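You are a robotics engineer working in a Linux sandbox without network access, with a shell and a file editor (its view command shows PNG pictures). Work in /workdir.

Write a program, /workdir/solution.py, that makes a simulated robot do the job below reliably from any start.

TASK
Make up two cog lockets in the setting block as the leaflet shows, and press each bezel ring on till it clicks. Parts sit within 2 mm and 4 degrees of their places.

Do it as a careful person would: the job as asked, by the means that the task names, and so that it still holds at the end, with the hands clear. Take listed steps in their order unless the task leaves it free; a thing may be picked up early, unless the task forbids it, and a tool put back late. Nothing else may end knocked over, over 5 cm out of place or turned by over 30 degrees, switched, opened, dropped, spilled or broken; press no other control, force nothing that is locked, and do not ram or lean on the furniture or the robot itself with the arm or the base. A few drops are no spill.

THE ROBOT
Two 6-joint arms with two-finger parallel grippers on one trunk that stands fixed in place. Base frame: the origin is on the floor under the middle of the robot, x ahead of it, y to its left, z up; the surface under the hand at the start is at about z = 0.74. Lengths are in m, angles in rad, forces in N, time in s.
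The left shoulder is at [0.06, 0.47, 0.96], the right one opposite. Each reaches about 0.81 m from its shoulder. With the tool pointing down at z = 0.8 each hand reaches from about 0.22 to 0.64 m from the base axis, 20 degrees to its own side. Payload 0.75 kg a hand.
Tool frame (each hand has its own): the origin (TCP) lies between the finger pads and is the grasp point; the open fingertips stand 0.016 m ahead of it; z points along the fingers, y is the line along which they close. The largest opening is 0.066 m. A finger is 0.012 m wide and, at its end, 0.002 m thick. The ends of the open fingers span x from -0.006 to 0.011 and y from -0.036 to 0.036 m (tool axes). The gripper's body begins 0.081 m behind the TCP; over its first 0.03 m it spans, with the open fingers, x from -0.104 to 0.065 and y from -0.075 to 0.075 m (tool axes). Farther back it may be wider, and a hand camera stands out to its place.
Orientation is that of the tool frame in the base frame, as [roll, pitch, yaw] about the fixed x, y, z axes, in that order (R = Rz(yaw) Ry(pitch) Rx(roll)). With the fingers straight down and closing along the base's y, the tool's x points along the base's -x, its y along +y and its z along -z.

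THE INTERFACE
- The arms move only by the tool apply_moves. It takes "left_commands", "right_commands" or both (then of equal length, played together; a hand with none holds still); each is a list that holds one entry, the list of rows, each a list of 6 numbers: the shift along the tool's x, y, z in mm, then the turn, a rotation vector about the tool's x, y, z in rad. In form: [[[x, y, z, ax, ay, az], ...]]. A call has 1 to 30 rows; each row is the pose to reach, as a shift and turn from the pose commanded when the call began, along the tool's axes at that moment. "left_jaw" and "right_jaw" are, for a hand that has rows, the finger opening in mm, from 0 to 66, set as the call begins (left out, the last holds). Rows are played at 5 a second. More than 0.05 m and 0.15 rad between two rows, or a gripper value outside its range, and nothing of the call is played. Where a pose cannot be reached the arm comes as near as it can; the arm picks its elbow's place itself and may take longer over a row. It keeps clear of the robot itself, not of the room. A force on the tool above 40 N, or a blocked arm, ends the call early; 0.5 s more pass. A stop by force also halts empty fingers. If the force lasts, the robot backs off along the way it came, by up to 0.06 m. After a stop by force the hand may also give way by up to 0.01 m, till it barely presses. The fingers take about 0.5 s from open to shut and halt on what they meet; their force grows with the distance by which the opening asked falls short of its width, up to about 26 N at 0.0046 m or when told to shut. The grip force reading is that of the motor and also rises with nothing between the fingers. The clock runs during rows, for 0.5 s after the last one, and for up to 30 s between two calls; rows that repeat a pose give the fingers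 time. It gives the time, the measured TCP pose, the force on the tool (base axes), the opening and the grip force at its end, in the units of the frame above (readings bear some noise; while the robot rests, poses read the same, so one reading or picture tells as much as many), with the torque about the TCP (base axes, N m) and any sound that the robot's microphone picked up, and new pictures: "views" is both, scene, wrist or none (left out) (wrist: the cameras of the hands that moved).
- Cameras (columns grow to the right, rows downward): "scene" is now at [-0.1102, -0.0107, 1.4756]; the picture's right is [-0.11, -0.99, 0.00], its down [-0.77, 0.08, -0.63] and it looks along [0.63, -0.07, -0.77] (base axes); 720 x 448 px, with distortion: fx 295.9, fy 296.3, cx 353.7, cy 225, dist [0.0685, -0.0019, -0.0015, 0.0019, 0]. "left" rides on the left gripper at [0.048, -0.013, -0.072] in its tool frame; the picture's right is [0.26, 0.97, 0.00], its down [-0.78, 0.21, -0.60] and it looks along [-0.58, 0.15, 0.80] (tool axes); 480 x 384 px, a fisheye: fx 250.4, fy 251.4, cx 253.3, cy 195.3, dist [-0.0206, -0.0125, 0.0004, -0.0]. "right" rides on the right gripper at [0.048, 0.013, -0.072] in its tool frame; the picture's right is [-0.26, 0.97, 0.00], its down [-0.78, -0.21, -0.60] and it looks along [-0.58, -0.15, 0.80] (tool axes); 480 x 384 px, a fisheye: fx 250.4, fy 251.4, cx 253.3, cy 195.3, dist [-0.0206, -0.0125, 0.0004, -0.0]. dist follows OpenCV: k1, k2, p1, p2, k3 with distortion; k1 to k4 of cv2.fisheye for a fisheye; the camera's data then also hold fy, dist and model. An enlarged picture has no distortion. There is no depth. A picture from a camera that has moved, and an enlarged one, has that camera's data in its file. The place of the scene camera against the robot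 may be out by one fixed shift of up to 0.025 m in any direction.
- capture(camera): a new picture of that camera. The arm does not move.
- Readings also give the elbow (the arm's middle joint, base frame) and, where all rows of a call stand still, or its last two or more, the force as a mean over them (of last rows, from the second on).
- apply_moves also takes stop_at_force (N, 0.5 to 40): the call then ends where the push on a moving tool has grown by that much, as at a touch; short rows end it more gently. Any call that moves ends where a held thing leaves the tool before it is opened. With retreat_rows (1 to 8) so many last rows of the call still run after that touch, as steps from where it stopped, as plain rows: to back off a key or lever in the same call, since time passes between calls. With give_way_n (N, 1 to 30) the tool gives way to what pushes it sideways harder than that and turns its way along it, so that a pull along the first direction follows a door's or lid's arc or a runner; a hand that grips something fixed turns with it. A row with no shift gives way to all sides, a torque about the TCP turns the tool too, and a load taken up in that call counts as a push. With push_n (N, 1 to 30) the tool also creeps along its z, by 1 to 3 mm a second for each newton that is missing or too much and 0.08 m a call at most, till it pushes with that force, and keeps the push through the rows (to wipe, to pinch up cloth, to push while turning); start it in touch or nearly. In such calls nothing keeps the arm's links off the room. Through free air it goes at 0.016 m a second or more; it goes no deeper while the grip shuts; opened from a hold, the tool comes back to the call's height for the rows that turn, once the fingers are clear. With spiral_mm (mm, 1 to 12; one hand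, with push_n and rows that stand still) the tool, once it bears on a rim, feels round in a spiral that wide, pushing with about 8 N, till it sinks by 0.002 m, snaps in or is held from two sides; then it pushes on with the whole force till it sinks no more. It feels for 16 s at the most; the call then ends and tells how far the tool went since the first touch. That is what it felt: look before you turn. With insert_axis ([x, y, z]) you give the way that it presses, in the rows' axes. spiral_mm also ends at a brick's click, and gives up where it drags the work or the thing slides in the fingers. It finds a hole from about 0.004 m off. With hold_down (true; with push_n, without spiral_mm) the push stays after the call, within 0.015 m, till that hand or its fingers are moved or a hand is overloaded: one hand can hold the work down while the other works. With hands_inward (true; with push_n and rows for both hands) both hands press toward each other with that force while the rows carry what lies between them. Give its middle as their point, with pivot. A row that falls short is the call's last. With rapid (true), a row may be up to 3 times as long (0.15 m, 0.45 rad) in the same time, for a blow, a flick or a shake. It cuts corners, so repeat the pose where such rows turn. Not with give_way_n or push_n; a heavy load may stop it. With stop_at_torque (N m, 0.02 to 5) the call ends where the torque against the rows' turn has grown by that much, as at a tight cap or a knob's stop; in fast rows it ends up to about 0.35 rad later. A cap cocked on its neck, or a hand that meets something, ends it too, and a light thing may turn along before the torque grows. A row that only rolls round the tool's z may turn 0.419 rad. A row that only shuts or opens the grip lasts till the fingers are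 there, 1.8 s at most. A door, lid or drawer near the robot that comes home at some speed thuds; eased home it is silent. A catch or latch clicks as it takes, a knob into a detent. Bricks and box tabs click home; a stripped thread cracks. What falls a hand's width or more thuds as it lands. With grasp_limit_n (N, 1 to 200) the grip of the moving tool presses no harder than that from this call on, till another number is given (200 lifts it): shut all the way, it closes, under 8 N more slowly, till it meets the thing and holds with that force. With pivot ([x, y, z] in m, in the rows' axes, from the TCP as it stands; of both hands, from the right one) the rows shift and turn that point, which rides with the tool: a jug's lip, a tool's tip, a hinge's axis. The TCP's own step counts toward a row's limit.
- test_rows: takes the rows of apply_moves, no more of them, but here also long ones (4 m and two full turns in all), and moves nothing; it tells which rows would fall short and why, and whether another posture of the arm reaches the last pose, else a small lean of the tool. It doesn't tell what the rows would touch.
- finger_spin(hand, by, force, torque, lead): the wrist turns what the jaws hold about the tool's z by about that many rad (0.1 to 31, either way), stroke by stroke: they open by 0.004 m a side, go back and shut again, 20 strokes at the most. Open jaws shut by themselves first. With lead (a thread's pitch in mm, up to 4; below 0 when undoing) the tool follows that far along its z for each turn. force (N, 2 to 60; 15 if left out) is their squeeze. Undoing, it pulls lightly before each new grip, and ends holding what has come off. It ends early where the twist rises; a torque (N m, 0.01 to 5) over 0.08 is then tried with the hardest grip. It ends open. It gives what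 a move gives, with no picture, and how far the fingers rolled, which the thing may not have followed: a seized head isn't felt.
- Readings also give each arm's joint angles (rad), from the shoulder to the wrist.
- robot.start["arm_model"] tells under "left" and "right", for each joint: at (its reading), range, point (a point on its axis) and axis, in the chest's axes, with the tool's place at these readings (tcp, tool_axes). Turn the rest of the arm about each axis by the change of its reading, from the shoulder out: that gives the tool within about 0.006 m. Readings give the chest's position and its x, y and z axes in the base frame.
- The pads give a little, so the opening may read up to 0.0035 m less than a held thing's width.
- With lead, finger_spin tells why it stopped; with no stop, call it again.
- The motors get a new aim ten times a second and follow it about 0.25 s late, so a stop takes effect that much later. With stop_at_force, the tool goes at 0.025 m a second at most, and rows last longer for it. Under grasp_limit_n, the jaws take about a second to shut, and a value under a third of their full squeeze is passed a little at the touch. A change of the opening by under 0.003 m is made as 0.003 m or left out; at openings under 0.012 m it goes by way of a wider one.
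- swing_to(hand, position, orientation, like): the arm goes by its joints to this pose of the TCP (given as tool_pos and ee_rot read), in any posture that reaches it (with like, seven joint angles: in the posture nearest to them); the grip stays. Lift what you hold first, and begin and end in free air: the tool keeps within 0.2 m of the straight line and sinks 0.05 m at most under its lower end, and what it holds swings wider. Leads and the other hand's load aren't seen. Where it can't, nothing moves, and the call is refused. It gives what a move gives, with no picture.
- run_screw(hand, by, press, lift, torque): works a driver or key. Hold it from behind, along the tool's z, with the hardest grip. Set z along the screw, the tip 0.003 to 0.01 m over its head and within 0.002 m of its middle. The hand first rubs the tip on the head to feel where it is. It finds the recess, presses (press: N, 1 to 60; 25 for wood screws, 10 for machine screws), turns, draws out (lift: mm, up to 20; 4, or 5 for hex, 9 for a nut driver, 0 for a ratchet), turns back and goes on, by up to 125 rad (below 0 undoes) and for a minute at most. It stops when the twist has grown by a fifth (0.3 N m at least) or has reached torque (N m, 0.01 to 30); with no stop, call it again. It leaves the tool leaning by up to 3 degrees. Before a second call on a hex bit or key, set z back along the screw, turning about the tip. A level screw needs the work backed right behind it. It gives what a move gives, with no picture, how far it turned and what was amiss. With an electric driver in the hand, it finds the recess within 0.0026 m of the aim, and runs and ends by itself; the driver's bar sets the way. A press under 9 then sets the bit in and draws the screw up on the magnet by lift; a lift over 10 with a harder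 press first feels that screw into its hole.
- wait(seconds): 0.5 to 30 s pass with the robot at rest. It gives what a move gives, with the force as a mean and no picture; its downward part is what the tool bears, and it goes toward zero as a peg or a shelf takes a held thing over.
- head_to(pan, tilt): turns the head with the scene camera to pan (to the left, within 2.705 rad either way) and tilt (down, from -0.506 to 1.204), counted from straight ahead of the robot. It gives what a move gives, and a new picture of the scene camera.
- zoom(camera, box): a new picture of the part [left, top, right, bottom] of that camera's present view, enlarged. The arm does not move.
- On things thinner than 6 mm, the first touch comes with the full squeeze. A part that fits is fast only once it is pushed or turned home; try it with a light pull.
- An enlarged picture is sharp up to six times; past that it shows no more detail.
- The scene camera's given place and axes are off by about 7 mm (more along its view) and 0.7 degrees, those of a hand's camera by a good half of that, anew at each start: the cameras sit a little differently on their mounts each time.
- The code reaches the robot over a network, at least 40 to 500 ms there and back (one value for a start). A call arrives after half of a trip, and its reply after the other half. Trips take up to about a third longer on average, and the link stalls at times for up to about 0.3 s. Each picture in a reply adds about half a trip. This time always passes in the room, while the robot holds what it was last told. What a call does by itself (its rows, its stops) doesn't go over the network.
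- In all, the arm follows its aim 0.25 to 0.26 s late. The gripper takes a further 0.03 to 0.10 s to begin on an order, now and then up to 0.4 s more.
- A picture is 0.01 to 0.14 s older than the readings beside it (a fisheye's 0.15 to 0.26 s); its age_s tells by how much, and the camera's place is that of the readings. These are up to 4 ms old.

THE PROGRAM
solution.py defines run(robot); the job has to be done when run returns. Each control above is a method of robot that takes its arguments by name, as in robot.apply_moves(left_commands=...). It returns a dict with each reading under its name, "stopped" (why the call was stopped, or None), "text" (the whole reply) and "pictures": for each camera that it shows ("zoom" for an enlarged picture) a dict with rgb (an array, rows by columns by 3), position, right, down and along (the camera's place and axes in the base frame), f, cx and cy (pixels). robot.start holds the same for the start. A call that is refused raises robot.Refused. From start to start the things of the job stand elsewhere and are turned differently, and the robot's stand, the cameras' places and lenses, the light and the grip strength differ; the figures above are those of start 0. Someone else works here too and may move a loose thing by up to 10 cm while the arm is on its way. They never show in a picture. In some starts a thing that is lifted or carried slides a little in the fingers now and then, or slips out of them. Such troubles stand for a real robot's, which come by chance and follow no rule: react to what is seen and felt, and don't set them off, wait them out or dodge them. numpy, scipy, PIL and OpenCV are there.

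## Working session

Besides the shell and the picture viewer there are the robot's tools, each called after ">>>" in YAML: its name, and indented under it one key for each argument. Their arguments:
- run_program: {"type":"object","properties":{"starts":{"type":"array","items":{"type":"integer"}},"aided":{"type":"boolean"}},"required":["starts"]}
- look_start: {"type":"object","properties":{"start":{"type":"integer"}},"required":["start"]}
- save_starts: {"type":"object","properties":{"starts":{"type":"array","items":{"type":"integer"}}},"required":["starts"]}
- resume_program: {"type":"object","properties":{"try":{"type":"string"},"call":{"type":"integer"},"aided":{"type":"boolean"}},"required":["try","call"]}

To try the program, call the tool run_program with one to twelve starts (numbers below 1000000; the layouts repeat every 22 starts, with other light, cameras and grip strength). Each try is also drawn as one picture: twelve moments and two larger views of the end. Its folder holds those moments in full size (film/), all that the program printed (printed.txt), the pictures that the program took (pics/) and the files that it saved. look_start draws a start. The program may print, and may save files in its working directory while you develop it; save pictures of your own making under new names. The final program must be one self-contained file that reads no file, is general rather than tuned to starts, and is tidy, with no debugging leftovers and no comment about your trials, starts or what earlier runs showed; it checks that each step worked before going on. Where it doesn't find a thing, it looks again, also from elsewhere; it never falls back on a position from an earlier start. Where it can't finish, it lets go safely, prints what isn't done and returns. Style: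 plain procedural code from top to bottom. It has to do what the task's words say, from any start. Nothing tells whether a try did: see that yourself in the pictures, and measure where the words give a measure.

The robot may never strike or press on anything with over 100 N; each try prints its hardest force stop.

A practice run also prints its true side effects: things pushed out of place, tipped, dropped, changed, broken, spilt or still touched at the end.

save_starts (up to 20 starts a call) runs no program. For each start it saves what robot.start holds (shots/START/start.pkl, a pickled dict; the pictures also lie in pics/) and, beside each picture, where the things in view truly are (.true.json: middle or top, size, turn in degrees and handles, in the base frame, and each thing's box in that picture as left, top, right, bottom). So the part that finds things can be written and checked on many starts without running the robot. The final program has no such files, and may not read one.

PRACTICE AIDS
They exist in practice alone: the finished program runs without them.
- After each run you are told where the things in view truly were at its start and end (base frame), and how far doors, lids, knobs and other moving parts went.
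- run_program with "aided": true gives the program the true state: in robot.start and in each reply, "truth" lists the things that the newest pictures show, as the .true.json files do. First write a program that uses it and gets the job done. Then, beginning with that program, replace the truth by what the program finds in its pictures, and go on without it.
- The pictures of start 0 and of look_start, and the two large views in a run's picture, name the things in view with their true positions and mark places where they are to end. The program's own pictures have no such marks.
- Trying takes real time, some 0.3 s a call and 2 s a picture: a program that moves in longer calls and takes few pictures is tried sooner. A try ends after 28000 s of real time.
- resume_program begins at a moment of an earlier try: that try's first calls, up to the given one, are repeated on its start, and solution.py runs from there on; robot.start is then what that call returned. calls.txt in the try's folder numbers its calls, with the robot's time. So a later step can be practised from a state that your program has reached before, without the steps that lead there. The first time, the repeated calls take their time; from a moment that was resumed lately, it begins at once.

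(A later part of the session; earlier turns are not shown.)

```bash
    hover(arm, job, 'block', level(pocket_place(side) + 25 * MM * UP, heading - yaw_of(job['block'])), 66 * MM)
    return arm, heading, find_pocket(close_up(arm), job, side)[:3, 3] + job['necks'][side]


def overlook(arm, job, place, spread=0.0):
    """A wide view from high over a place."""
    rise(arm, 80 * MM)
    arm['parked'], arm['lean'] = False, 0.45
    travel(arm, level(place, heading_at(arm, place)))
    return look(arm, job, spread)


# ---------------------------------------------------------------- finding things

def find_job(arms, scene=None):
    """Finds the board roughly with the head's camera, from other sides and with the arms away if need be."""
    robot = arms[0]['robot']
    for pan in (robot.start['head pan, tilt'][0], 0, 0.4, -0.4, None):
        board = scene and find_board(scene, camera_pose(scene))
        if board is not None:
            for arm in arms:
                arm['board'] = arm['to_board'] = inverse(board)
            return
        if pan is not None:
            for arm in arms:
                park(arm)
            scene = robot.head_to(pan=pan, tilt=0.9)['pictures']['scene']
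    raise Trouble('the job board was not found')


def find_block(arms, job):
    """Finds the board closely with each hand's camera, and the block on it."""
    for arm in arms:
        view = overlook(arm, job, np.array([-0.03, arm['side'] * 0.24, 0.16]), spread=0.06)
        arm['board'] = arm['to_board']
    if not view['block seen']:
        rings = np.vstack([moved(shift(pocket_place(side)), ring_outline()[::4]) for side in SIDES])
        places, best = grid(np.zeros(3), 0.12, 3 * MM), 0
        for yaw in np.arange(-0.6, 0.61, 0.05):
            poses = np.array([level(place, yaw) for place in places])
            scores = edge_scores(view, rings, poses)
            if scores.max() > best:
                best, job['block'] = scores.max(), poses[scores.argmax()]


def seek(arms, job, kind, side):
    """Looks for a part all over its half of the board, on its stand and by its seat, and tells how it lies."""
    poses = resting_poses(height_map(job), kind, grid(np.array([0.035, side * 0.14, 0]), 0.2, 3 * MM))
    scores = np.zeros(len(poses))
    for x, y in ((0.01, 0.07), (0.07, 0.14), (0.01, 0.22)):
        place = np.array([x, side * y, 0.12])
        arm, _ = choose_arm(arms, [place])
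        view = overlook(arm, job, place)
        note('survey', arm, kind, side, truth(arm, kind, side), view=view, truth=true_pose(kind, side), job=dict(job, taken=set(job['taken']), done=set(job['done'])))
        for top, radius in round_things(job):
            rim = circle(top, radius + 2.5 * MM, UP, 24)[:, :3]
            view = covered(view, np.vstack([rim, rim - 12 * MM * UP * (top[2] < BLOCK[3])]))
        scores = np.maximum(scores, edge_scores(view, rim_outline(kind), poses, 1.5))
    leads = [(0.45, stand_place(kind, side), 15 * MM), (0.5, seat_place(job, side), 28 * MM)]
    for _ in range(3):
        place = poses[scores.argmax(), :3, 3]
        leads.append((scores.max(), place, 12 * MM))
        scores[np.linalg.norm(poses[:, :3, 3] - place, axis=1) < 15 * MM] = 0
    note('leads', None, *[np.r_[lead[0], lead[1] / MM] for lead in leads[2:]], true_pose(kind, side) is not None and true_pose(kind, side)[:3, 3] / MM)
    for _, place, reach in sorted(leads, key=lambda lead: -lead[0]):
        arm, (heading,) = choose_arm(arms, [place])
        hover(arm, job, 'board', level(place * [1, 1, 0] + (CLEAR + 5 * MM) * UP, heading), 66 * MM)
        lying = find_part(close_up(arm), job, kind, place, reach)
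        if lying is not None:
            return lying
    raise Trouble(f'the {kind} was not found')


# ---------------------------------------------------------------- handling parts

def let_go(arm):
    """Opens the fingers at the start of a slow lift, while friction still holds the joints."""
    arm['load'] = None
    play(arm, [arm['command'] - [0, 0.045, 0.012, 0, 0, 0]], 66 * MM, stop_at_force=40)


def holds(arm, kind):
    return -6.5 * MM < opening(arm) - 2 * PARTS[kind]['radius'] < 2.5 * MM


def fetch(arms, job, kind, side, lying):
    """Picks a part up with the arm that suits best, and tells which."""
    width, place = 2 * PARTS[kind]['radius'], lying[:3, 3]
    heights = widened(height_map(dict(job, taken=job['taken'] | {(kind, side)})), 1 * MM)
    twist = np.clip(wrapped(yaw_of(job['block']) - yaw_of(lying), PERIOD[kind]), -1.3, 1.3) if kind in PERIOD else None
    arm, headings = choose_arm(arms, [place, seat_place(job, side) + 15 * MM * UP], twist,
                               lambda lean, heading: grip_for(heights, kind, lying, lean, heading)[2])
    hand = grip_for(heights, kind, lying, arm['lean'], headings[0])[0]
    above = max(hand[2, 3] + 22 * MM, lowest(widened(heights, 8 * MM), hand, arm['lean'], width) + 10 * MM)
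    hover(arm, job, 'board', shift((above - hand[2, 3]) * UP) @ hand, width + 10 * MM)
    job['taken'].add((kind, side))
    lying = find_part(close_up(arm), job, kind, place, 12 * MM)
    if lying is None:
        raise Trouble(f'the {kind} is not where it should be')
    hand, bite, _ = grip_for(widened(height_map(job), 1 * MM), kind, lying, arm['lean'], headings[0])
    note('grip', arm, hand[:3, 3] / MM, round(bite / MM, 1), truth(arm, kind, side))
    settle(arm, shift((above - hand[2, 3]) * UP) @ hand, 1.2 * MM, 1.2 * MM)
    settle(arm, hand, 1.2 * MM, np.clip(bite / 4, 0.6 * MM, 1.2 * MM))
    if bite < 2 * MM:
        go(arm, [arm['command'] - depth * MM * upward(arm, arm['command']) for depth in (1, 2, 3)])
    set_jaw(arm, 0, 6, ease=6 * MM * (bite >= 2 * MM), grasp_limit_n=6)
    view = close_up(arm)
    held = inverse(view['hand']) @ lying
    held[1, 3] = 0
    found, share = locate(view, part_outline(kind), view['hand'] @ held)
    held = inverse(view['hand']) @ found if share > 0.55 else held
    note('lifted', arm, held[:3, 3] / MM, round(np.degrees(yaw_of(held) + headings[0]), 1), round(share, 2), round(opening(arm) / MM, 1), truth(arm, kind, side))
    if not holds(arm, kind):
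        let_go(arm)
        raise Trouble(f'the fingers missed the {kind}')
    arm['load'] = dict(kind=kind, held=held, heading=headings[1])
    rise(arm)
    return arm


def put(arm, job, side):
    """Holds a part just over its seat and lets it go."""
    load = arm['load']
    kind = load['kind']

    def above(seat, height):
        held, heading = load['held'], load['heading']
        if kind in PERIOD:
            heading += np.clip(wrapped(yaw_of(job['block']) - yaw_of(held) - heading, PERIOD[kind]), -0.25, 0.25)
        height += (RING_TOP if kind == 'case' else NECK_TOP) + 3.5 * MM
        height += max(held[2, 3], np.sin(tilt_of(held)) * PARTS[kind]['radius'] - 3 * MM, 0)
        return hand_for(seat + height * UP, held[:3, 3], heading)

    mishap(arm, job, kind, side, 'way', above(seat_place(job, side), 6 * MM))
    hover(arm, job, 'block', inverse(job['block']) @ above(seat_place(job, side), 6 * MM))
    mishap(arm, job, kind, side, 'hover', above(seat_place(job, side), 6 * MM))
    for across in np.linspace(0.5, 0.9, 9) * MM:
        view = close_up(arm)
        if kind in ('disc', 'cog', 'bezel'):
            found, share = locate(view, part_outline(kind), view['hand'] @ load['held'], reaches=(14, 8, 6, 4, 3))
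            note('  held', arm, ((inverse(view['hand']) @ found) - load['held'])[:3, 3] / MM, round(share, 2))
            if share > 0.6:
                load['held'] = inverse(view['hand']) @ found
        seat = find_pocket(behind(view, load), job, side)[:3, 3] + job['necks'][side]
        miss = np.r_[(seat - apply(view['hand'], load['held'][:3, 3]))[:2], (above(seat, 0) - view['hand'])[2, 3]]
        note('over', arm, -miss / MM, round(np.degrees(yaw_of(view['hand'] @ load['held']) - yaw_of(job['block'])), 1), held=load['held'])
        if np.hypot(*miss[:2]) < across and abs(miss[2]) < 2 * MM:
            break
        settle(arm, above(seat, 0), across - 0.05 * MM, 1.6 * MM)
    let_go(arm)


def nudge(arms, job, kind, side, way):
    """Closes the fingers just over the neck, so that a part that leans on it slides in."""
    direction = np.arctan2(way[1], way[0])
    arm, heading, seat = over_seat(arms, job, side, lambda lean, heading: 2 * max(0.4, abs(np.cos(heading - direction))))
    for height in NECK_TOP + MM * np.array([0.6, 1.1, 1.6]):
        settle(arm, level(seat + height * UP, heading), 1 * MM, 0.5 * MM)
        set_jaw(arm, 2 * PARTS[kind]['radius'] - 3 * MM, 8, ease=3 * MM, grasp_limit_n=6)
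        width = opening(arm)
        note('nudged', arm, (hand_now(arm)[:3, 3] - seat) / MM, round(width / MM, 1), round(np.degrees(heading - direction)))
        let_go(arm)
        if width < 2 * NECK_RADIUS - 3 * MM:
            break
    return arm


def twist(arms, job, side, angle):
    """Turns a case in its pocket, by the last joint alone."""
    arm, heading, seat = over_seat(arms, job, side)
    settle(arm, level(seat + 9.4 * MM * UP, heading), 0.8 * MM, 0.8 * MM)
    set_jaw(arm, 0, 6, ease=6 * MM, grasp_limit_n=6)
    goal = yaw_of(hand_now(arm)) + np.clip(angle, -0.25, 0.25)
    for _ in range(8):
        short = goal - yaw_of(hand_now(arm))
        note('  twist', arm, round(np.degrees(short), 1), (hand_now(arm)[:3, 3] - seat) / MM, round(opening(arm) / MM, 1))
        if short * np.sign(angle) < 0.004:
            break
        go(arm, [arm['command'] + [0, 0, 0, 0, 0, short / hand_jacobian(arm, arm['command'])[5, 5]]])
    let_go(arm)
    return arm


def press(arms, job, side):
    """Presses a bezel straight down with both fingertips, and tells the arm and whether it clicked."""
    arm, heading, seat = over_seat(arms, job, side)
    set_jaw(arm, 42 * MM, grasp_limit_n=200)
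    settle(arm, level(seat + 19.5 * MM * UP, heading), 0.8 * MM, 1.2 * MM)
    jacobian = hand_jacobian(arm, arm['command'])
    path = [arm['command'], arm['command'] - (hand_now(arm)[2, 3] - seat[2] - 14 * MM) * upward(arm, arm['command'])]
    play(arm, ramp(arm, *path, 1.5 * MM) + [path[-1]] * 3)
    for force in (10, 15, 20, 24, 28, 32, 35, 35):
        if arm['reply'].get('heard') or arm['reply']['stopped']:
            break
        felt = arm['to_board'][:3, :3] @ arm['reply'][arm['name'] + '_mean force']
        note('push', arm, force, felt, (hand_now(arm)[:3, 3] - seat) / MM)
        path.append(path[-1] + jacobian[:3].T @ ((felt - force * UP) * [0.25, 0.25, 0.9]) / STIFFNESS)
        play(arm, ramp(arm, *path[-2:], 2 * MM) + [path[-1]] * 3)
    clicked = 'snap' in str(arm['reply'].get('heard'))
    note('pressed', arm, arm['reply'].get('heard'), arm['reply'].get(arm['name'] + '_mean force'), truth(arm, 'bezel', side))
    play(arm, path[:1] if arm['reply']['stopped'] else path[::-1])
    rise(arm, seat[2] + 25 * MM)
    set_jaw(arm, 66 * MM)
    return arm, clicked


# ---------------------------------------------------------------- the job

def make_sure(arms, arm, job, kind, side):
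    """Sees to it that a part at its seat is right in and square with the block; false if it is not there."""
    if (kind, side) not in job['done']:
        way = inspect(close_up(arm), job, kind, side)
        for _ in range(4):
            if way is not None and way.any():
                arm = nudge(arms, job, kind, side, way)
                way = inspect(close_up(arm), job, kind, side)
        if way is None or way.any():
            return False
        if kind == 'bezel':
            arm, clicked = press(arms, job, side)
            if not clicked:
                return False
        job['done'].add((kind, side))
    for _ in range(12):
        turns = find_turns(close_up(arm), job, side)
        if np.abs(turns).max() < np.radians(2.2) or abs(turns.mean()) < np.radians(0.8):
            break
        arm = twist(arms, job, side, -turns.mean())
    if np.abs(turns).max() > np.radians(4) and kind == 'bezel':
        print(f'Not right: the {SIDES[side]} locket is turned by {np.degrees(np.abs(turns).max()):.0f} degrees.')
    return True


def set_part(arms, job, kind, side):
    """Brings a part into its seat from wherever it lies, and tells whether that worked."""
    lying, upset = level(stand_place(kind, side), 0), False
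    for _ in range(8):
        try:
            if upset:
                find_job(arms)
                find_block(arms, job)
            carriers = [arm for arm in arms if arm['load']]
            if upset and not carriers and (kind, side) in job['taken']:
                if make_sure(arms, over_seat(arms, job, side)[0], job, kind, side):
                    return True
            upset = False
            if carriers:
                arm, _ = choose_arm(carriers, [seat_place(job, side)])
            else:
                arm = fetch(arms, job, kind, side, seek(arms, job, kind, side) if lying is None else lying)
            put(arm, job, side)
            if make_sure(arms, arm, job, kind, side):
                return True
        except Trouble as trouble:
            print(f'The {SIDES[side]} {kind}: {trouble}.')
            note('TROUBLE', None, str(trouble)[:90])
            upset = True
            for arm in arms:
                if not arm['parked'] and not (arm['load'] and holds(arm, kind)):
                    let_go(arm)
        lying = None
    return False


def run(robot):
    arms = [make_arm(robot, name) for name in SIDES.values()]
    job = dict(board=np.eye(4), block=np.eye(4), taken=set(), done=set(), necks={side: np.zeros(3) for side in SIDES})
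    find_job(arms, robot.start['pictures']['scene'])
    for arm in arms:
        find_fingers(arm)
    find_block(arms, job)
    failed = set()
    for kind in PARTS:
        for side in SIDES:
            if side not in failed:
                note('PART', None, kind, side, max(arm['reply']['time_s'] for arm in arms))
                if not set_part(arms, job, kind, side):
                    note('FAILED', None, kind, side, truth(None, kind, side))
                    failed.add(side)
                else:
                    note('SEATED', None, truth(None, kind, side))
    for arm in arms:
        park(arm)
E
python3 - <<'E'
def sub(f,a,b):
    s=open(f).read(); assert s.count(a)==1,(f,a,s.count(a)); open(f,'w').write(s.replace(a,b))
sub('/workdir/src/d_look.py',"    return dict(view, camera=camera_now(arm), hand=hand_now(arm))\n","    return {**view, 'camera': camera_now(arm), 'hand': hand_now(arm), 'block seen': shares[1] > 0.7}\n")
sub('/workdir/dev/aids.py',"p=DROP_ODDS)","p=DROP_ODDS.get(kind, [0, 0, 1]))")
sub('/workdir/dev/aids.py',"    raise Trouble('dropped for practice')","    arm['load'] = None\n    raise Trouble('dropped for practice')")
sub('/workdir/dev/build.sh','${2:-[0, 0, 1]}','dict(${2})')
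sub('/workdir/dev/build.sh','src/[a-y]_*.py','$(LC_ALL=C ls src/[a-y]*.py)')
sub('/workdir/dev/t.py',"glob.glob('/workdir/src/[a-y]_*.py')","glob.glob('/workdir/src/[a-y]*.py')")
sub('/workdir/dev/t.py',"def note(*a,**k): pass","def note(*a,**k): pass\ndef truth(*a): pass\ndef true_pose(*a): pass")
E
sh dev/build.sh src/z_run.py "disc=[0,1,0],cog=[0.3,0.7,0],lens=[0,1,0],bezel=[0.3,0.7,0]"; python3 -m pyflakes solution.py 2>&1 | head; grep -n "^# ----" solution.py; wc -l solution.py; grep -h "heard" runs/024_start22/calls.txt | head -3;  python3 - <<'E'
exec(open('/workdir/dev/t.py').read())
import collections
C=collections.Counter()
for run in sorted(glob.glob('/workdir/runs/02[46]*')):
    L=pickle.load(open(run+'/log.pkl','rb'))
    for e in L:
        if e[0]=='call' and e[3].get('heard'): C[repr(e[3]['heard'])]+=1
print(C)
E
```

```text
python3.13: No module named pyflakes
59:# ---------------------------------------------------------------- poses
113:# ---------------------------------------------------------------- pictures
396:# ---------------------------------------------------------------- what stands on the board
455:# ---------------------------------------------------------------- arms
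634:# ---------------------------------------------------------------- looking
783:# ---------------------------------------------------------------- choosing and placing a hand
885:# ---------------------------------------------------------------- finding things
946:# ---------------------------------------------------------------- handling parts
1079:# ---------------------------------------------------------------- the job
1158:# ---- development aids
1201:# ---- development harness
1219 solution.py
Counter({"'snap'": 28})
```

```bash
cd /workdir && cat dev/build.sh && wc -l src/* && cat src/a_base.py src/b_vision.py
```

```text
#!/bin/sh
# usage: build.sh TASKFILE [odds of practice drops]
cd /workdir; (cat $(LC_ALL=C ls src/[a-y]*.py) ${1:-src/z_run.py} dev/aids.py; echo "DROP_ODDS = dict(${2})"; cat dev/harness.py) > solution.py; python3 -c "import ast;ast.parse(open('/workdir/solution.py').read())"
  112 src/a_base.py
  283 src/b_vision.py
   59 src/bb_room.py
  179 src/c_arm.py
  149 src/d_look.py
  373 src/z_run.py
 1155 total
"""Makes up two cog lockets in the setting block with two arms and their hand cameras.

The board frame has its origin on the table under the middle of the setting block, x away from
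the robot, y to the left and z up. Lengths are in m and angles in rad.
"""
import cv2
import numpy as np
from scipy.ndimage import gaussian_filter1d, uniform_filter1d
from scipy.spatial.transform import Rotation

MM = 0.001
UP = np.array([0.0, 0.0, 1.0])
TABLE_HEIGHT = 0.74

# The tops of the job board and the setting block: near edge, far edge, half length and height.
BOARD = MM * np.array([-74.3, 144.4, 279.3, 9])
BLOCK = MM * np.array([-41.7, 41.7, 89.8, 29.3])
POCKET = MM * np.array([0, 45, 31])    # the middle of the left pocket's floor
POCKET_RADIUS, RING_RADIUS, RING_TOP = 26 * MM, 30.6 * MM, 4 * MM    # the white ring round a pocket

# The parts, in the leaflet's order. stand: where the left one's lowest edge lies at first; post: the
# radius of what it stands on; hollow: how far that reaches up into it; radius and edge: the size of
# its rim; grip: how far the fingers reach under it; seat: how high it ends over the pocket's floor.
PARTS = {
    'case': dict(stand=(-15, 145, 19), post=15, hollow=0, radius=25.6, edge=7.4, grip=2, seat=0),
    'disc': dict(stand=(-15, 225, 21), post=11.8, hollow=0, radius=20, edge=1, grip=7, seat=4.7),
    'cog': dict(stand=(97, 65, 21), post=11.8, hollow=0, radius=19.5, edge=2, grip=6.5, seat=5.7),
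    'lens': dict(stand=(80, 145, 21), post=11.8, hollow=0, radius=19.9, edge=3, grip=6, seat=8.5),
    'bezel': dict(stand=(80, 228, 21), post=23, hollow=4, radius=25.3, edge=5.5, grip=3, seat=7.4),
}
PARTS = {kind: {key: MM * np.array(value) for key, value in part.items()} for kind, part in PARTS.items()}
PERIOD = {'case': 2 * np.pi, 'cog': np.pi / 3}    # the turn after which these look the same again
INSIDE = ('disc', 'cog', 'lens')
NECK_BORE, NECK_RADIUS, NECK_TOP = 20.5 * MM, 22.8 * MM, 11.5 * MM    # the case's neck
BAIL = np.array([29.3, 0, 7.4]) * MM
SIDES = {-1: 'right', 1: 'left'}

# The lowest corner of a leaning finger, and the other end of its tip (tool frame, y left out).
CORNER = np.array([-0.8 * MM, 0.0, 16 * MM])
TIP_END = np.array([8.7 * MM, 0.0, 16 * MM])

# What rises outward across an edge, as weights of the logarithms of red, green and blue.
TO_BLUE = np.array([-0.5, 0.0, 0.5])
TO_LIGHT = np.array([0.17, 0.17, 0.17])
TO_RED = np.array([1.0, -1.0, 0.0])

JOINTS = [0, 1, 3, 4, 5, 6]
STIFFNESS = np.array([200, 200, 210, 30, 95, 10])    # of the joints, in N m for each rad
ZOOM_BOX = [135, 70, 375, 262]
CLEAR, CRUISE = 53 * MM, 74 * MM    # a height over all that is on the board, and the command that keeps it
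LIFT = np.array([0, -0.034, -0.024, 0, 0, 0])    # takes up the friction of shoulder and elbow, so that no lift begins with a dip
DESCENT = MM * np.array([8, 5, 3, 2, 1.5, 1, 0.5, 0])    # the last rows of a descent, as heights


class Trouble(Exception):
    """A step that could not be done."""


# ---------------------------------------------------------------- poses

def turn(vector):
    return cv2.Rodrigues(np.asarray(vector, float))[0]


def turn_vector(rotation):
    return Rotation.from_matrix(rotation).as_rotvec()


def pose(rotation, position):
    result = np.eye(4)
    result[:3, :3], result[:3, 3] = rotation, position
    return result


def shift(vector):
    return pose(np.eye(3), vector)


def inverse(frame):
    return pose(frame[:3, :3].T, -frame[:3, :3].T @ frame[:3, 3])


def apply(frame, points):
    return np.asarray(points) @ frame[:3, :3].T + frame[:3, 3]


def level(position, yaw):
    return pose(turn(yaw * UP), position)


def yaw_of(frame):
    return np.arctan2(frame[1, 0], frame[0, 0])


def tilt_of(frame):
    return np.arccos(min(1, frame[2, 2]))


def wrapped(angle, period):
    return (angle + period / 2) % period - period / 2


def grid(centre, reach, step):
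    steps = np.arange(-reach, reach + step / 2, step)
    return centre + np.array([(x, y, 0) for x in steps for y in steps if np.hypot(x, y) <= reach])


def motion(twist, pivot):
    rotation = turn(twist[3:])
    return pose(rotation, pivot - rotation @ pivot + twist[:3])


# ---------------------------------------------------------------- pictures

def camera_pose(picture):
    axes = np.column_stack([picture['right'], picture['down'], picture['along']])
    left, _, right = np.linalg.svd(axes)
    return pose(left @ right, picture['position'])


def project(picture, points):
    """Pixels of points given in the camera's frame."""
    x, y, z = np.moveaxis(points, -1, 0)
    if picture.get('model') == 'fisheye':
        radius = np.hypot(x, y) + 1e-12
        angle = np.arctan2(radius, z)
        scale = angle * np.polyval([*picture['dist'][::-1], 1], angle ** 2) / radius
        x, y = x * scale, y * scale
    else:
        x, y = x / np.maximum(z, 1e-3), y / np.maximum(z, 1e-3)
        if 'dist' in picture:
            k1, k2, p1, p2, k3 = picture['dist']
            r2 = x * x + y * y
            scale = np.polyval([k3, k2, k1, 1], r2)
            x, y = (x * scale + 2 * p1 * x * y + p2 * (r2 + 2 * x * x),
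                    y * scale + 2 * p2 * x * y + p1 * (r2 + 2 * y * y))
    return np.stack([picture['f'] * x + picture['cx'], picture.get('fy', picture['f']) * y + picture['cy']], -1)


def sample(image, pixels):
    pixels = pixels.astype(np.float32)
    return cv2.remap(image.astype(np.float32), pixels[..., 0], pixels[..., 1], cv2.INTER_LINEAR)


def tone(rgb, weights):
    return (np.log(rgb + 15.0) * weights).sum(-1)


def top_view(picture, camera, centre, half, step):
    """The picture as seen from above on the level of centre; rows run along x, columns along y."""
    x, y = (np.arange(-round(h / step), round(h / step) + 1) * step for h in half)
    places = np.stack(np.meshgrid(x, y, [0.0], indexing='ij'), -1)[:, :, 0] + centre
    return sample(picture['rgb'], project(picture, apply(inverse(camera), places))), places


# An outline is an array with a row for each edge point: its place, its direction (anticlockwise
# from above) and what rises outward across it.

def line(start, end, rise, count=40):
    start, end = np.array(start, float), np.array(end, float)
    along = (end - start) / np.linalg.norm(end - start)
    return np.column_stack([np.linspace(start, end, count + 2)[1:-1], np.tile([*along, *rise], (count, 1))])


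def circle(centre, radius, rise, count=90):
    angle = np.arange(count) * 2 * np.pi / count
    out = np.column_stack([np.cos(angle), np.sin(angle), 0 * angle])
    return np.column_stack([centre + radius * out, np.cross(UP, out), np.tile(rise, (count, 1))])


def rectangle(size, rise):
    near, far, half, height = size
    corners = np.array([(near, -half, height), (far, -half, height), (far, half, height), (near, half, height)])
    return np.vstack([line(a, b, rise, int(np.linalg.norm(b - a) / (2.5 * MM)))
                      for a, b in zip(corners, np.roll(corners, -1, 0))])


def far_side(outline, eye):
    """The part of a top face's outline whose wall is turned away from the eye."""
    return outline[((eye - outline[:, :3]) * np.cross(outline[:, 3:6], UP)).sum(1) < 0]


def moved(frame, outline):
    return np.column_stack([apply(frame, outline[:, :3]), outline[:, 3:6] @ frame[:3, :3].T, outline[:, 6:]])


def find_edges(picture, pixels, normals, rises, reach):
    """How far along its normal each edge lies in the picture, and whether it is there at all."""
    steps = np.arange(-reach - 3, reach + 3.1, 0.5)
    rgb = sample(picture['rgb'], pixels[:, None] + steps[:, None] * normals[:, None])
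    blur = 2 * np.clip(reach / 7, 0.9, 3)
    profile = tone(rgb, rises[:, None])
    slope = gaussian_filter1d(profile, blur, axis=1, order=1) * blur
    score = slope
    if reach <= 4:
        score = np.linalg.norm(gaussian_filter1d(rgb, blur, axis=1, order=1), axis=2) * (slope > 0)
    best = (score * (1 - 0.4 * (steps / reach) ** 2))[:, 6:-6].argmax(1) + 6
    rows = np.arange(len(best))
    before, peak, after = (score[rows, best + k] for k in (-1, 0, 1))
    fine = np.clip(0.5 * (before - after) / np.minimum(before - 2 * peak + after, -1e-9), -1, 1)
    return steps[best] + 0.5 * fine, (slope[rows, best] > 0.015) & (np.abs(steps[best]) < reach)


def fit_outlines(view, bodies, reaches):
    """The motions that lay outlines on a view's edges, and the share of each that then fits.

    A body is an outline, a pivot, and how far it is likely to shift and to turn about the pivot on
    each axis. Further bodies ride on the first.
    """
    picture, to_camera = view['picture'], inverse(view['camera'])
    height, width = view['hidden'].shape
    outlines, pivots, slack = zip(*bodies)
    owner = np.repeat(range(len(bodies)), [len(outline) for outline in outlines])
    twist = np.zeros(6 * len(bodies))

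    def motions(twist):
        first, *others = map(motion, twist.reshape(-1, 6) * slack, pivots)
        return [first] + [first @ other for other in others]

    def placed(twist):
        return np.vstack([moved(to_camera @ change, outline) for change, outline in zip(motions(twist), outlines)])

    def misses(twist):
        return (project(picture, placed(twist)[seen, :3]) * normals).sum(1) - goals

    for reach in reaches:
        now = placed(twist)
        pixels = project(picture, now[:, :3])
        seen = (now[:, 2] > 0.02) & (pixels > 6).all(1) & (pixels < [width - 7, height - 7]).all(1)
        seen[seen] = ~view['hidden'][pixels[seen, 1].astype(int), pixels[seen, 0].astype(int)]
        if seen.sum() < 20:
            return motions(0 * twist), [0.0] * len(bodies)
        now, pixels = now[seen], pixels[seen]
        along = project(picture, now[:, :3] + 1e-4 * now[:, 3:6]) - pixels
        normals = along[:, ::-1] * [-1, 1] / np.linalg.norm(along, axis=1)[:, None]
        offsets, found = find_edges(picture, pixels, normals, now[:, 6:], reach)
        goals, scale = (pixels * normals).sum(1) + offsets, max(0.4, reach / 5)
        slopes = np.column_stack([(misses(twist + 1e-3 * unit) + offsets) / 1e-3 for unit in np.eye(len(twist))])
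        for _ in range(6):
            miss = misses(twist)
            weights = found / (1 + (miss / scale) ** 2) / (4 * scale) ** 2
            twist -= np.linalg.solve(slopes.T @ (slopes * weights[:, None]) + np.eye(len(twist)),
                                     slopes.T @ (weights * miss) + twist)
    fits = found & (np.abs(misses(twist)) < 1.2)
    return motions(twist), [fits[owner[seen] == k].sum() / max(40, np.sum(owner[seen] == k)) for k in range(len(bodies))]


def finger_outline(opening):
    """The edges by which the fingertips stand out in the hand camera's picture (tool frame)."""
    edges = []
    for side in (1, -1):
        across = np.array([0, side * opening / 2, 0])
        corner, end = CORNER + across, TIP_END + across
        back = end + [0, side * 3.2 * MM, 0]
        for a, b in ((corner + 18 * MM * np.array([-0.36, side * 0.10, -1]), corner), (corner, end),
                     (back, back + 12 * MM * np.array([0.215, side * 0.40, -1]))):
            edges.append(line(*(a, b)[::-side], TO_LIGHT, 20))
    return np.vstack(edges)


def finger_mask(picture, mount, opening):
    """The pixels of a hand camera's picture that the fingers or the lens's rim may cover."""
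    mask = np.zeros(picture['rgb'].shape[:2], np.uint8)
    hull = MM * np.array([(11, -1, 17), (-2, -1, 17), (11, 5, 17), (-2, 5, 17),
                          (-30, 3, -55), (22, 0, -55), (28, 36, -55), (-30, 45, -55)])
    for side in (1, -1):
        points = (hull + [0, opening / 2, 0]) * [1, side, 1]
        pixels = np.clip(project(picture, apply(inverse(mount), points)), -5000, 5000)
        cv2.fillConvexPoly(mask, cv2.convexHull(pixels.astype(np.int32)), 1)
    if picture.get('model') == 'fisheye':
        rows, columns = np.indices(mask.shape)
        mask[np.hypot(columns - picture['cx'], rows - picture['cy']) > 0.98 * picture['f']] = 1
    return cv2.dilate(mask, np.ones((7, 7), np.uint8)) > 0


def stand_place(kind, side):
    return PARTS[kind]['stand'] * [1, side, 1]


def pocket_place(side):
    return POCKET * [1, side, 1]


def hole(centre, radius, rise, count=30):
    return circle(centre, radius, rise, count) * [1, 1, 1, -1, -1, -1, 1, 1, 1]


def ring_outline():
    """The outer edge of a pocket's white ring, about the middle of the pocket's floor."""
    return circle(RING_TOP * UP, RING_RADIUS, -TO_LIGHT, 120)


def block_outline():
    rings = [moved(shift(pocket_place(side)), ring_outline()) for side in (1, -1)]
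    return np.vstack(rings + [rectangle(BLOCK, TO_BLUE + TO_LIGHT)])


def rim_outline(kind):
    """A part's rim as it stands out against the board or the block."""
    part = PARTS[kind]
    return circle(part['edge'] * UP, part['radius'] - 1.2 * MM * (kind == 'cog'), TO_BLUE - TO_LIGHT, 60)


def windows_outline():
    window = hole(MM * np.array([0, 10.2, 2]), 3.95 * MM, -TO_RED)
    return np.vstack([moved(level(0, np.radians(60 * k)), window) for k in range(6)])


def part_outline(kind):
    """The sharpest edges of a part from above, about the middle of its underside."""
    top, radius = PARTS[kind]['edge'] * UP, PARTS[kind]['radius']
    if kind == 'case':
        rise = TO_BLUE - TO_LIGHT
        loop = circle(BAIL, 5.3 * MM, rise, 40)
        return np.vstack([circle(top, radius, rise, 120)[6:-5], loop[loop[:, 0] > 27 * MM], hole(BAIL, 2.7 * MM, rise)])
    if kind == 'cog':
        tooth = MM * np.array([(16.8, -2.1, 2), (19.5, -1.25, 2), (19.5, 1.25, 2), (16.8, 2.1, 2)])
        tooth = np.vstack([line(a, b, -TO_RED, 3) for a, b in zip(tooth, tooth[1:])])
        return np.vstack([moved(level(0, np.radians(20 * k - 3)), tooth) for k in range(18)] + [windows_outline()])
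    return circle(top, 18.5 * MM if kind == 'bezel' else radius, TO_BLUE, 120)


def board_outline(taken, eye):
    """All that stands out on the board, where taken names the parts that have left their stands."""
    edges = [rectangle(BOARD, -TO_BLUE)]
    for side in (1, -1):
        for kind, part in PARTS.items():
            place = stand_place(kind, side)
            if (kind, side) in taken or kind == 'lens':
                edges.append(far_side(circle(place + part['hollow'] * UP, part['post'], TO_BLUE, 40), eye))
            elif kind != 'cog':
                edges.append(far_side(circle(place + part['edge'] * UP, part['radius'], TO_BLUE, 60), eye))
    return np.vstack(edges)


def edge_scores(view, outline, poses, blur=2):
    """How well an outline lies on a view's edges at each of these poses."""
    picture = view['picture']
    slopes = np.dstack(np.gradient(cv2.GaussianBlur(tone(picture['rgb'], outline[0, 6:]), (0, 0), 1.2))[::-1])
    slopes *= ~view['hidden'][..., None] / (np.linalg.norm(slopes, axis=2, keepdims=True) + 0.01)
    frames = inverse(view['camera']) @ poses
    pixels, ahead = (project(picture, points @ frames[:, :3, :3].transpose(0, 2, 1) + frames[:, None, :3, 3])
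                     for points in (outline[:, :3], outline[:, :3] + 1e-4 * outline[:, 3:6]))
    normals = (ahead - pixels)[..., ::-1] * [-1, 1] / np.linalg.norm(ahead - pixels, axis=2, keepdims=True)
    return (sample(cv2.GaussianBlur(slopes, (0, 0), blur), pixels) * normals).sum(2).mean(1)


def best_turn(view, outline, frame, period, step=0.02):
    """A pose turned about its own axis until an outline lies best on the edges, and how well."""
    poses = frame @ np.array([level(0, yaw) for yaw in np.arange(-period / 2, (period + step) / 2, step)])
    scores = edge_scores(view, outline, poses)
    return poses[scores.argmax()], scores.max()


def band_tones(view, centre, inner, outer, rise):
    """A tone all round a level band, with a row for each radius and a column for each 5 degrees."""
    points = np.array([circle(centre, radius * MM, rise, 72)[:, :3] for radius in np.linspace(inner, outer, 20)])
    return tone(sample(view['picture']['rgb'], project(view['picture'], apply(inverse(view['camera']), points))), rise)


def find_neck(view, near):
    """The middle of a case's underside, by the dark line round its neck, and how clear that is."""
    step, reach, top = 0.1 * MM, 2.5 * MM, near + (NECK_TOP - 0.2 * MM) * UP
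    half = [NECK_RADIUS + reach + 2 * MM] * 2
    rgb, places = top_view(view['picture'], view['camera'], top, half, step)
    clear, _ = top_view(dict(view['picture'], rgb=~view['hidden']), view['camera'], top, half, step)
    light = tone(rgb, TO_LIGHT)
    dark = np.clip((cv2.GaussianBlur(light, (0, 0), 4) - cv2.GaussianBlur(light, (0, 0), 1.2)) / 0.015, -1, 1) * clear
    radii = np.hypot(*np.indices((481, 481)) - 240) * step
    rings = [np.exp(-((radii - NECK_RADIUS - more * MM) / (0.12 * MM)) ** 2) for more in (-0.2, 0, 0.2)]
    score = np.max([cv2.filter2D(dark, -1, ring / ring.sum()) for ring in rings], 0)
    score -= np.linalg.norm(places - top, axis=2) > reach
    return near + places.reshape(-1, 3)[score.argmax()] - top, score.max()


def find_board(picture, camera):
    """The board frame in the frame in which the camera's pose is given, or None."""
    step = 4 * MM
    rgb, places = top_view(picture, camera, np.array([0.5, 0, TABLE_HEIGHT + BOARD[3]]), (0.5, 0.9), step)
    navy = (tone(rgb, TO_BLUE) > 0.1) & (rgb[..., 2] > 1.15 * rgb[..., 1])
    wood = tone(rgb, TO_BLUE) < -0.15
    x, y = np.meshgrid(*[np.arange(-85, 86) * step] * 2, indexing='ij')
    best, frame = 0.5, None
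    for yaw in np.radians(np.arange(-40, 41, 2)):
        ahead, aside = x * np.cos(yaw) + y * np.sin(yaw), y * np.cos(yaw) - x * np.sin(yaw)
        beyond = np.maximum(np.maximum(BOARD[0] - ahead, ahead - BOARD[1]), np.abs(aside) - BOARD[2])
        inside, around = beyond < 0, (beyond > 0) & (beyond < 25 * MM)
        score = np.minimum(cv2.filter2D(navy * 1.0, -1, inside / inside.sum()) + 0.2,
                           cv2.filter2D(wood * 1.0, -1, around / around.sum()))
        if score.max() > best:
            best = score.max()
            frame = level(places.reshape(-1, 3)[score.argmax()] - BOARD[3] * UP, yaw)
    return frame
```

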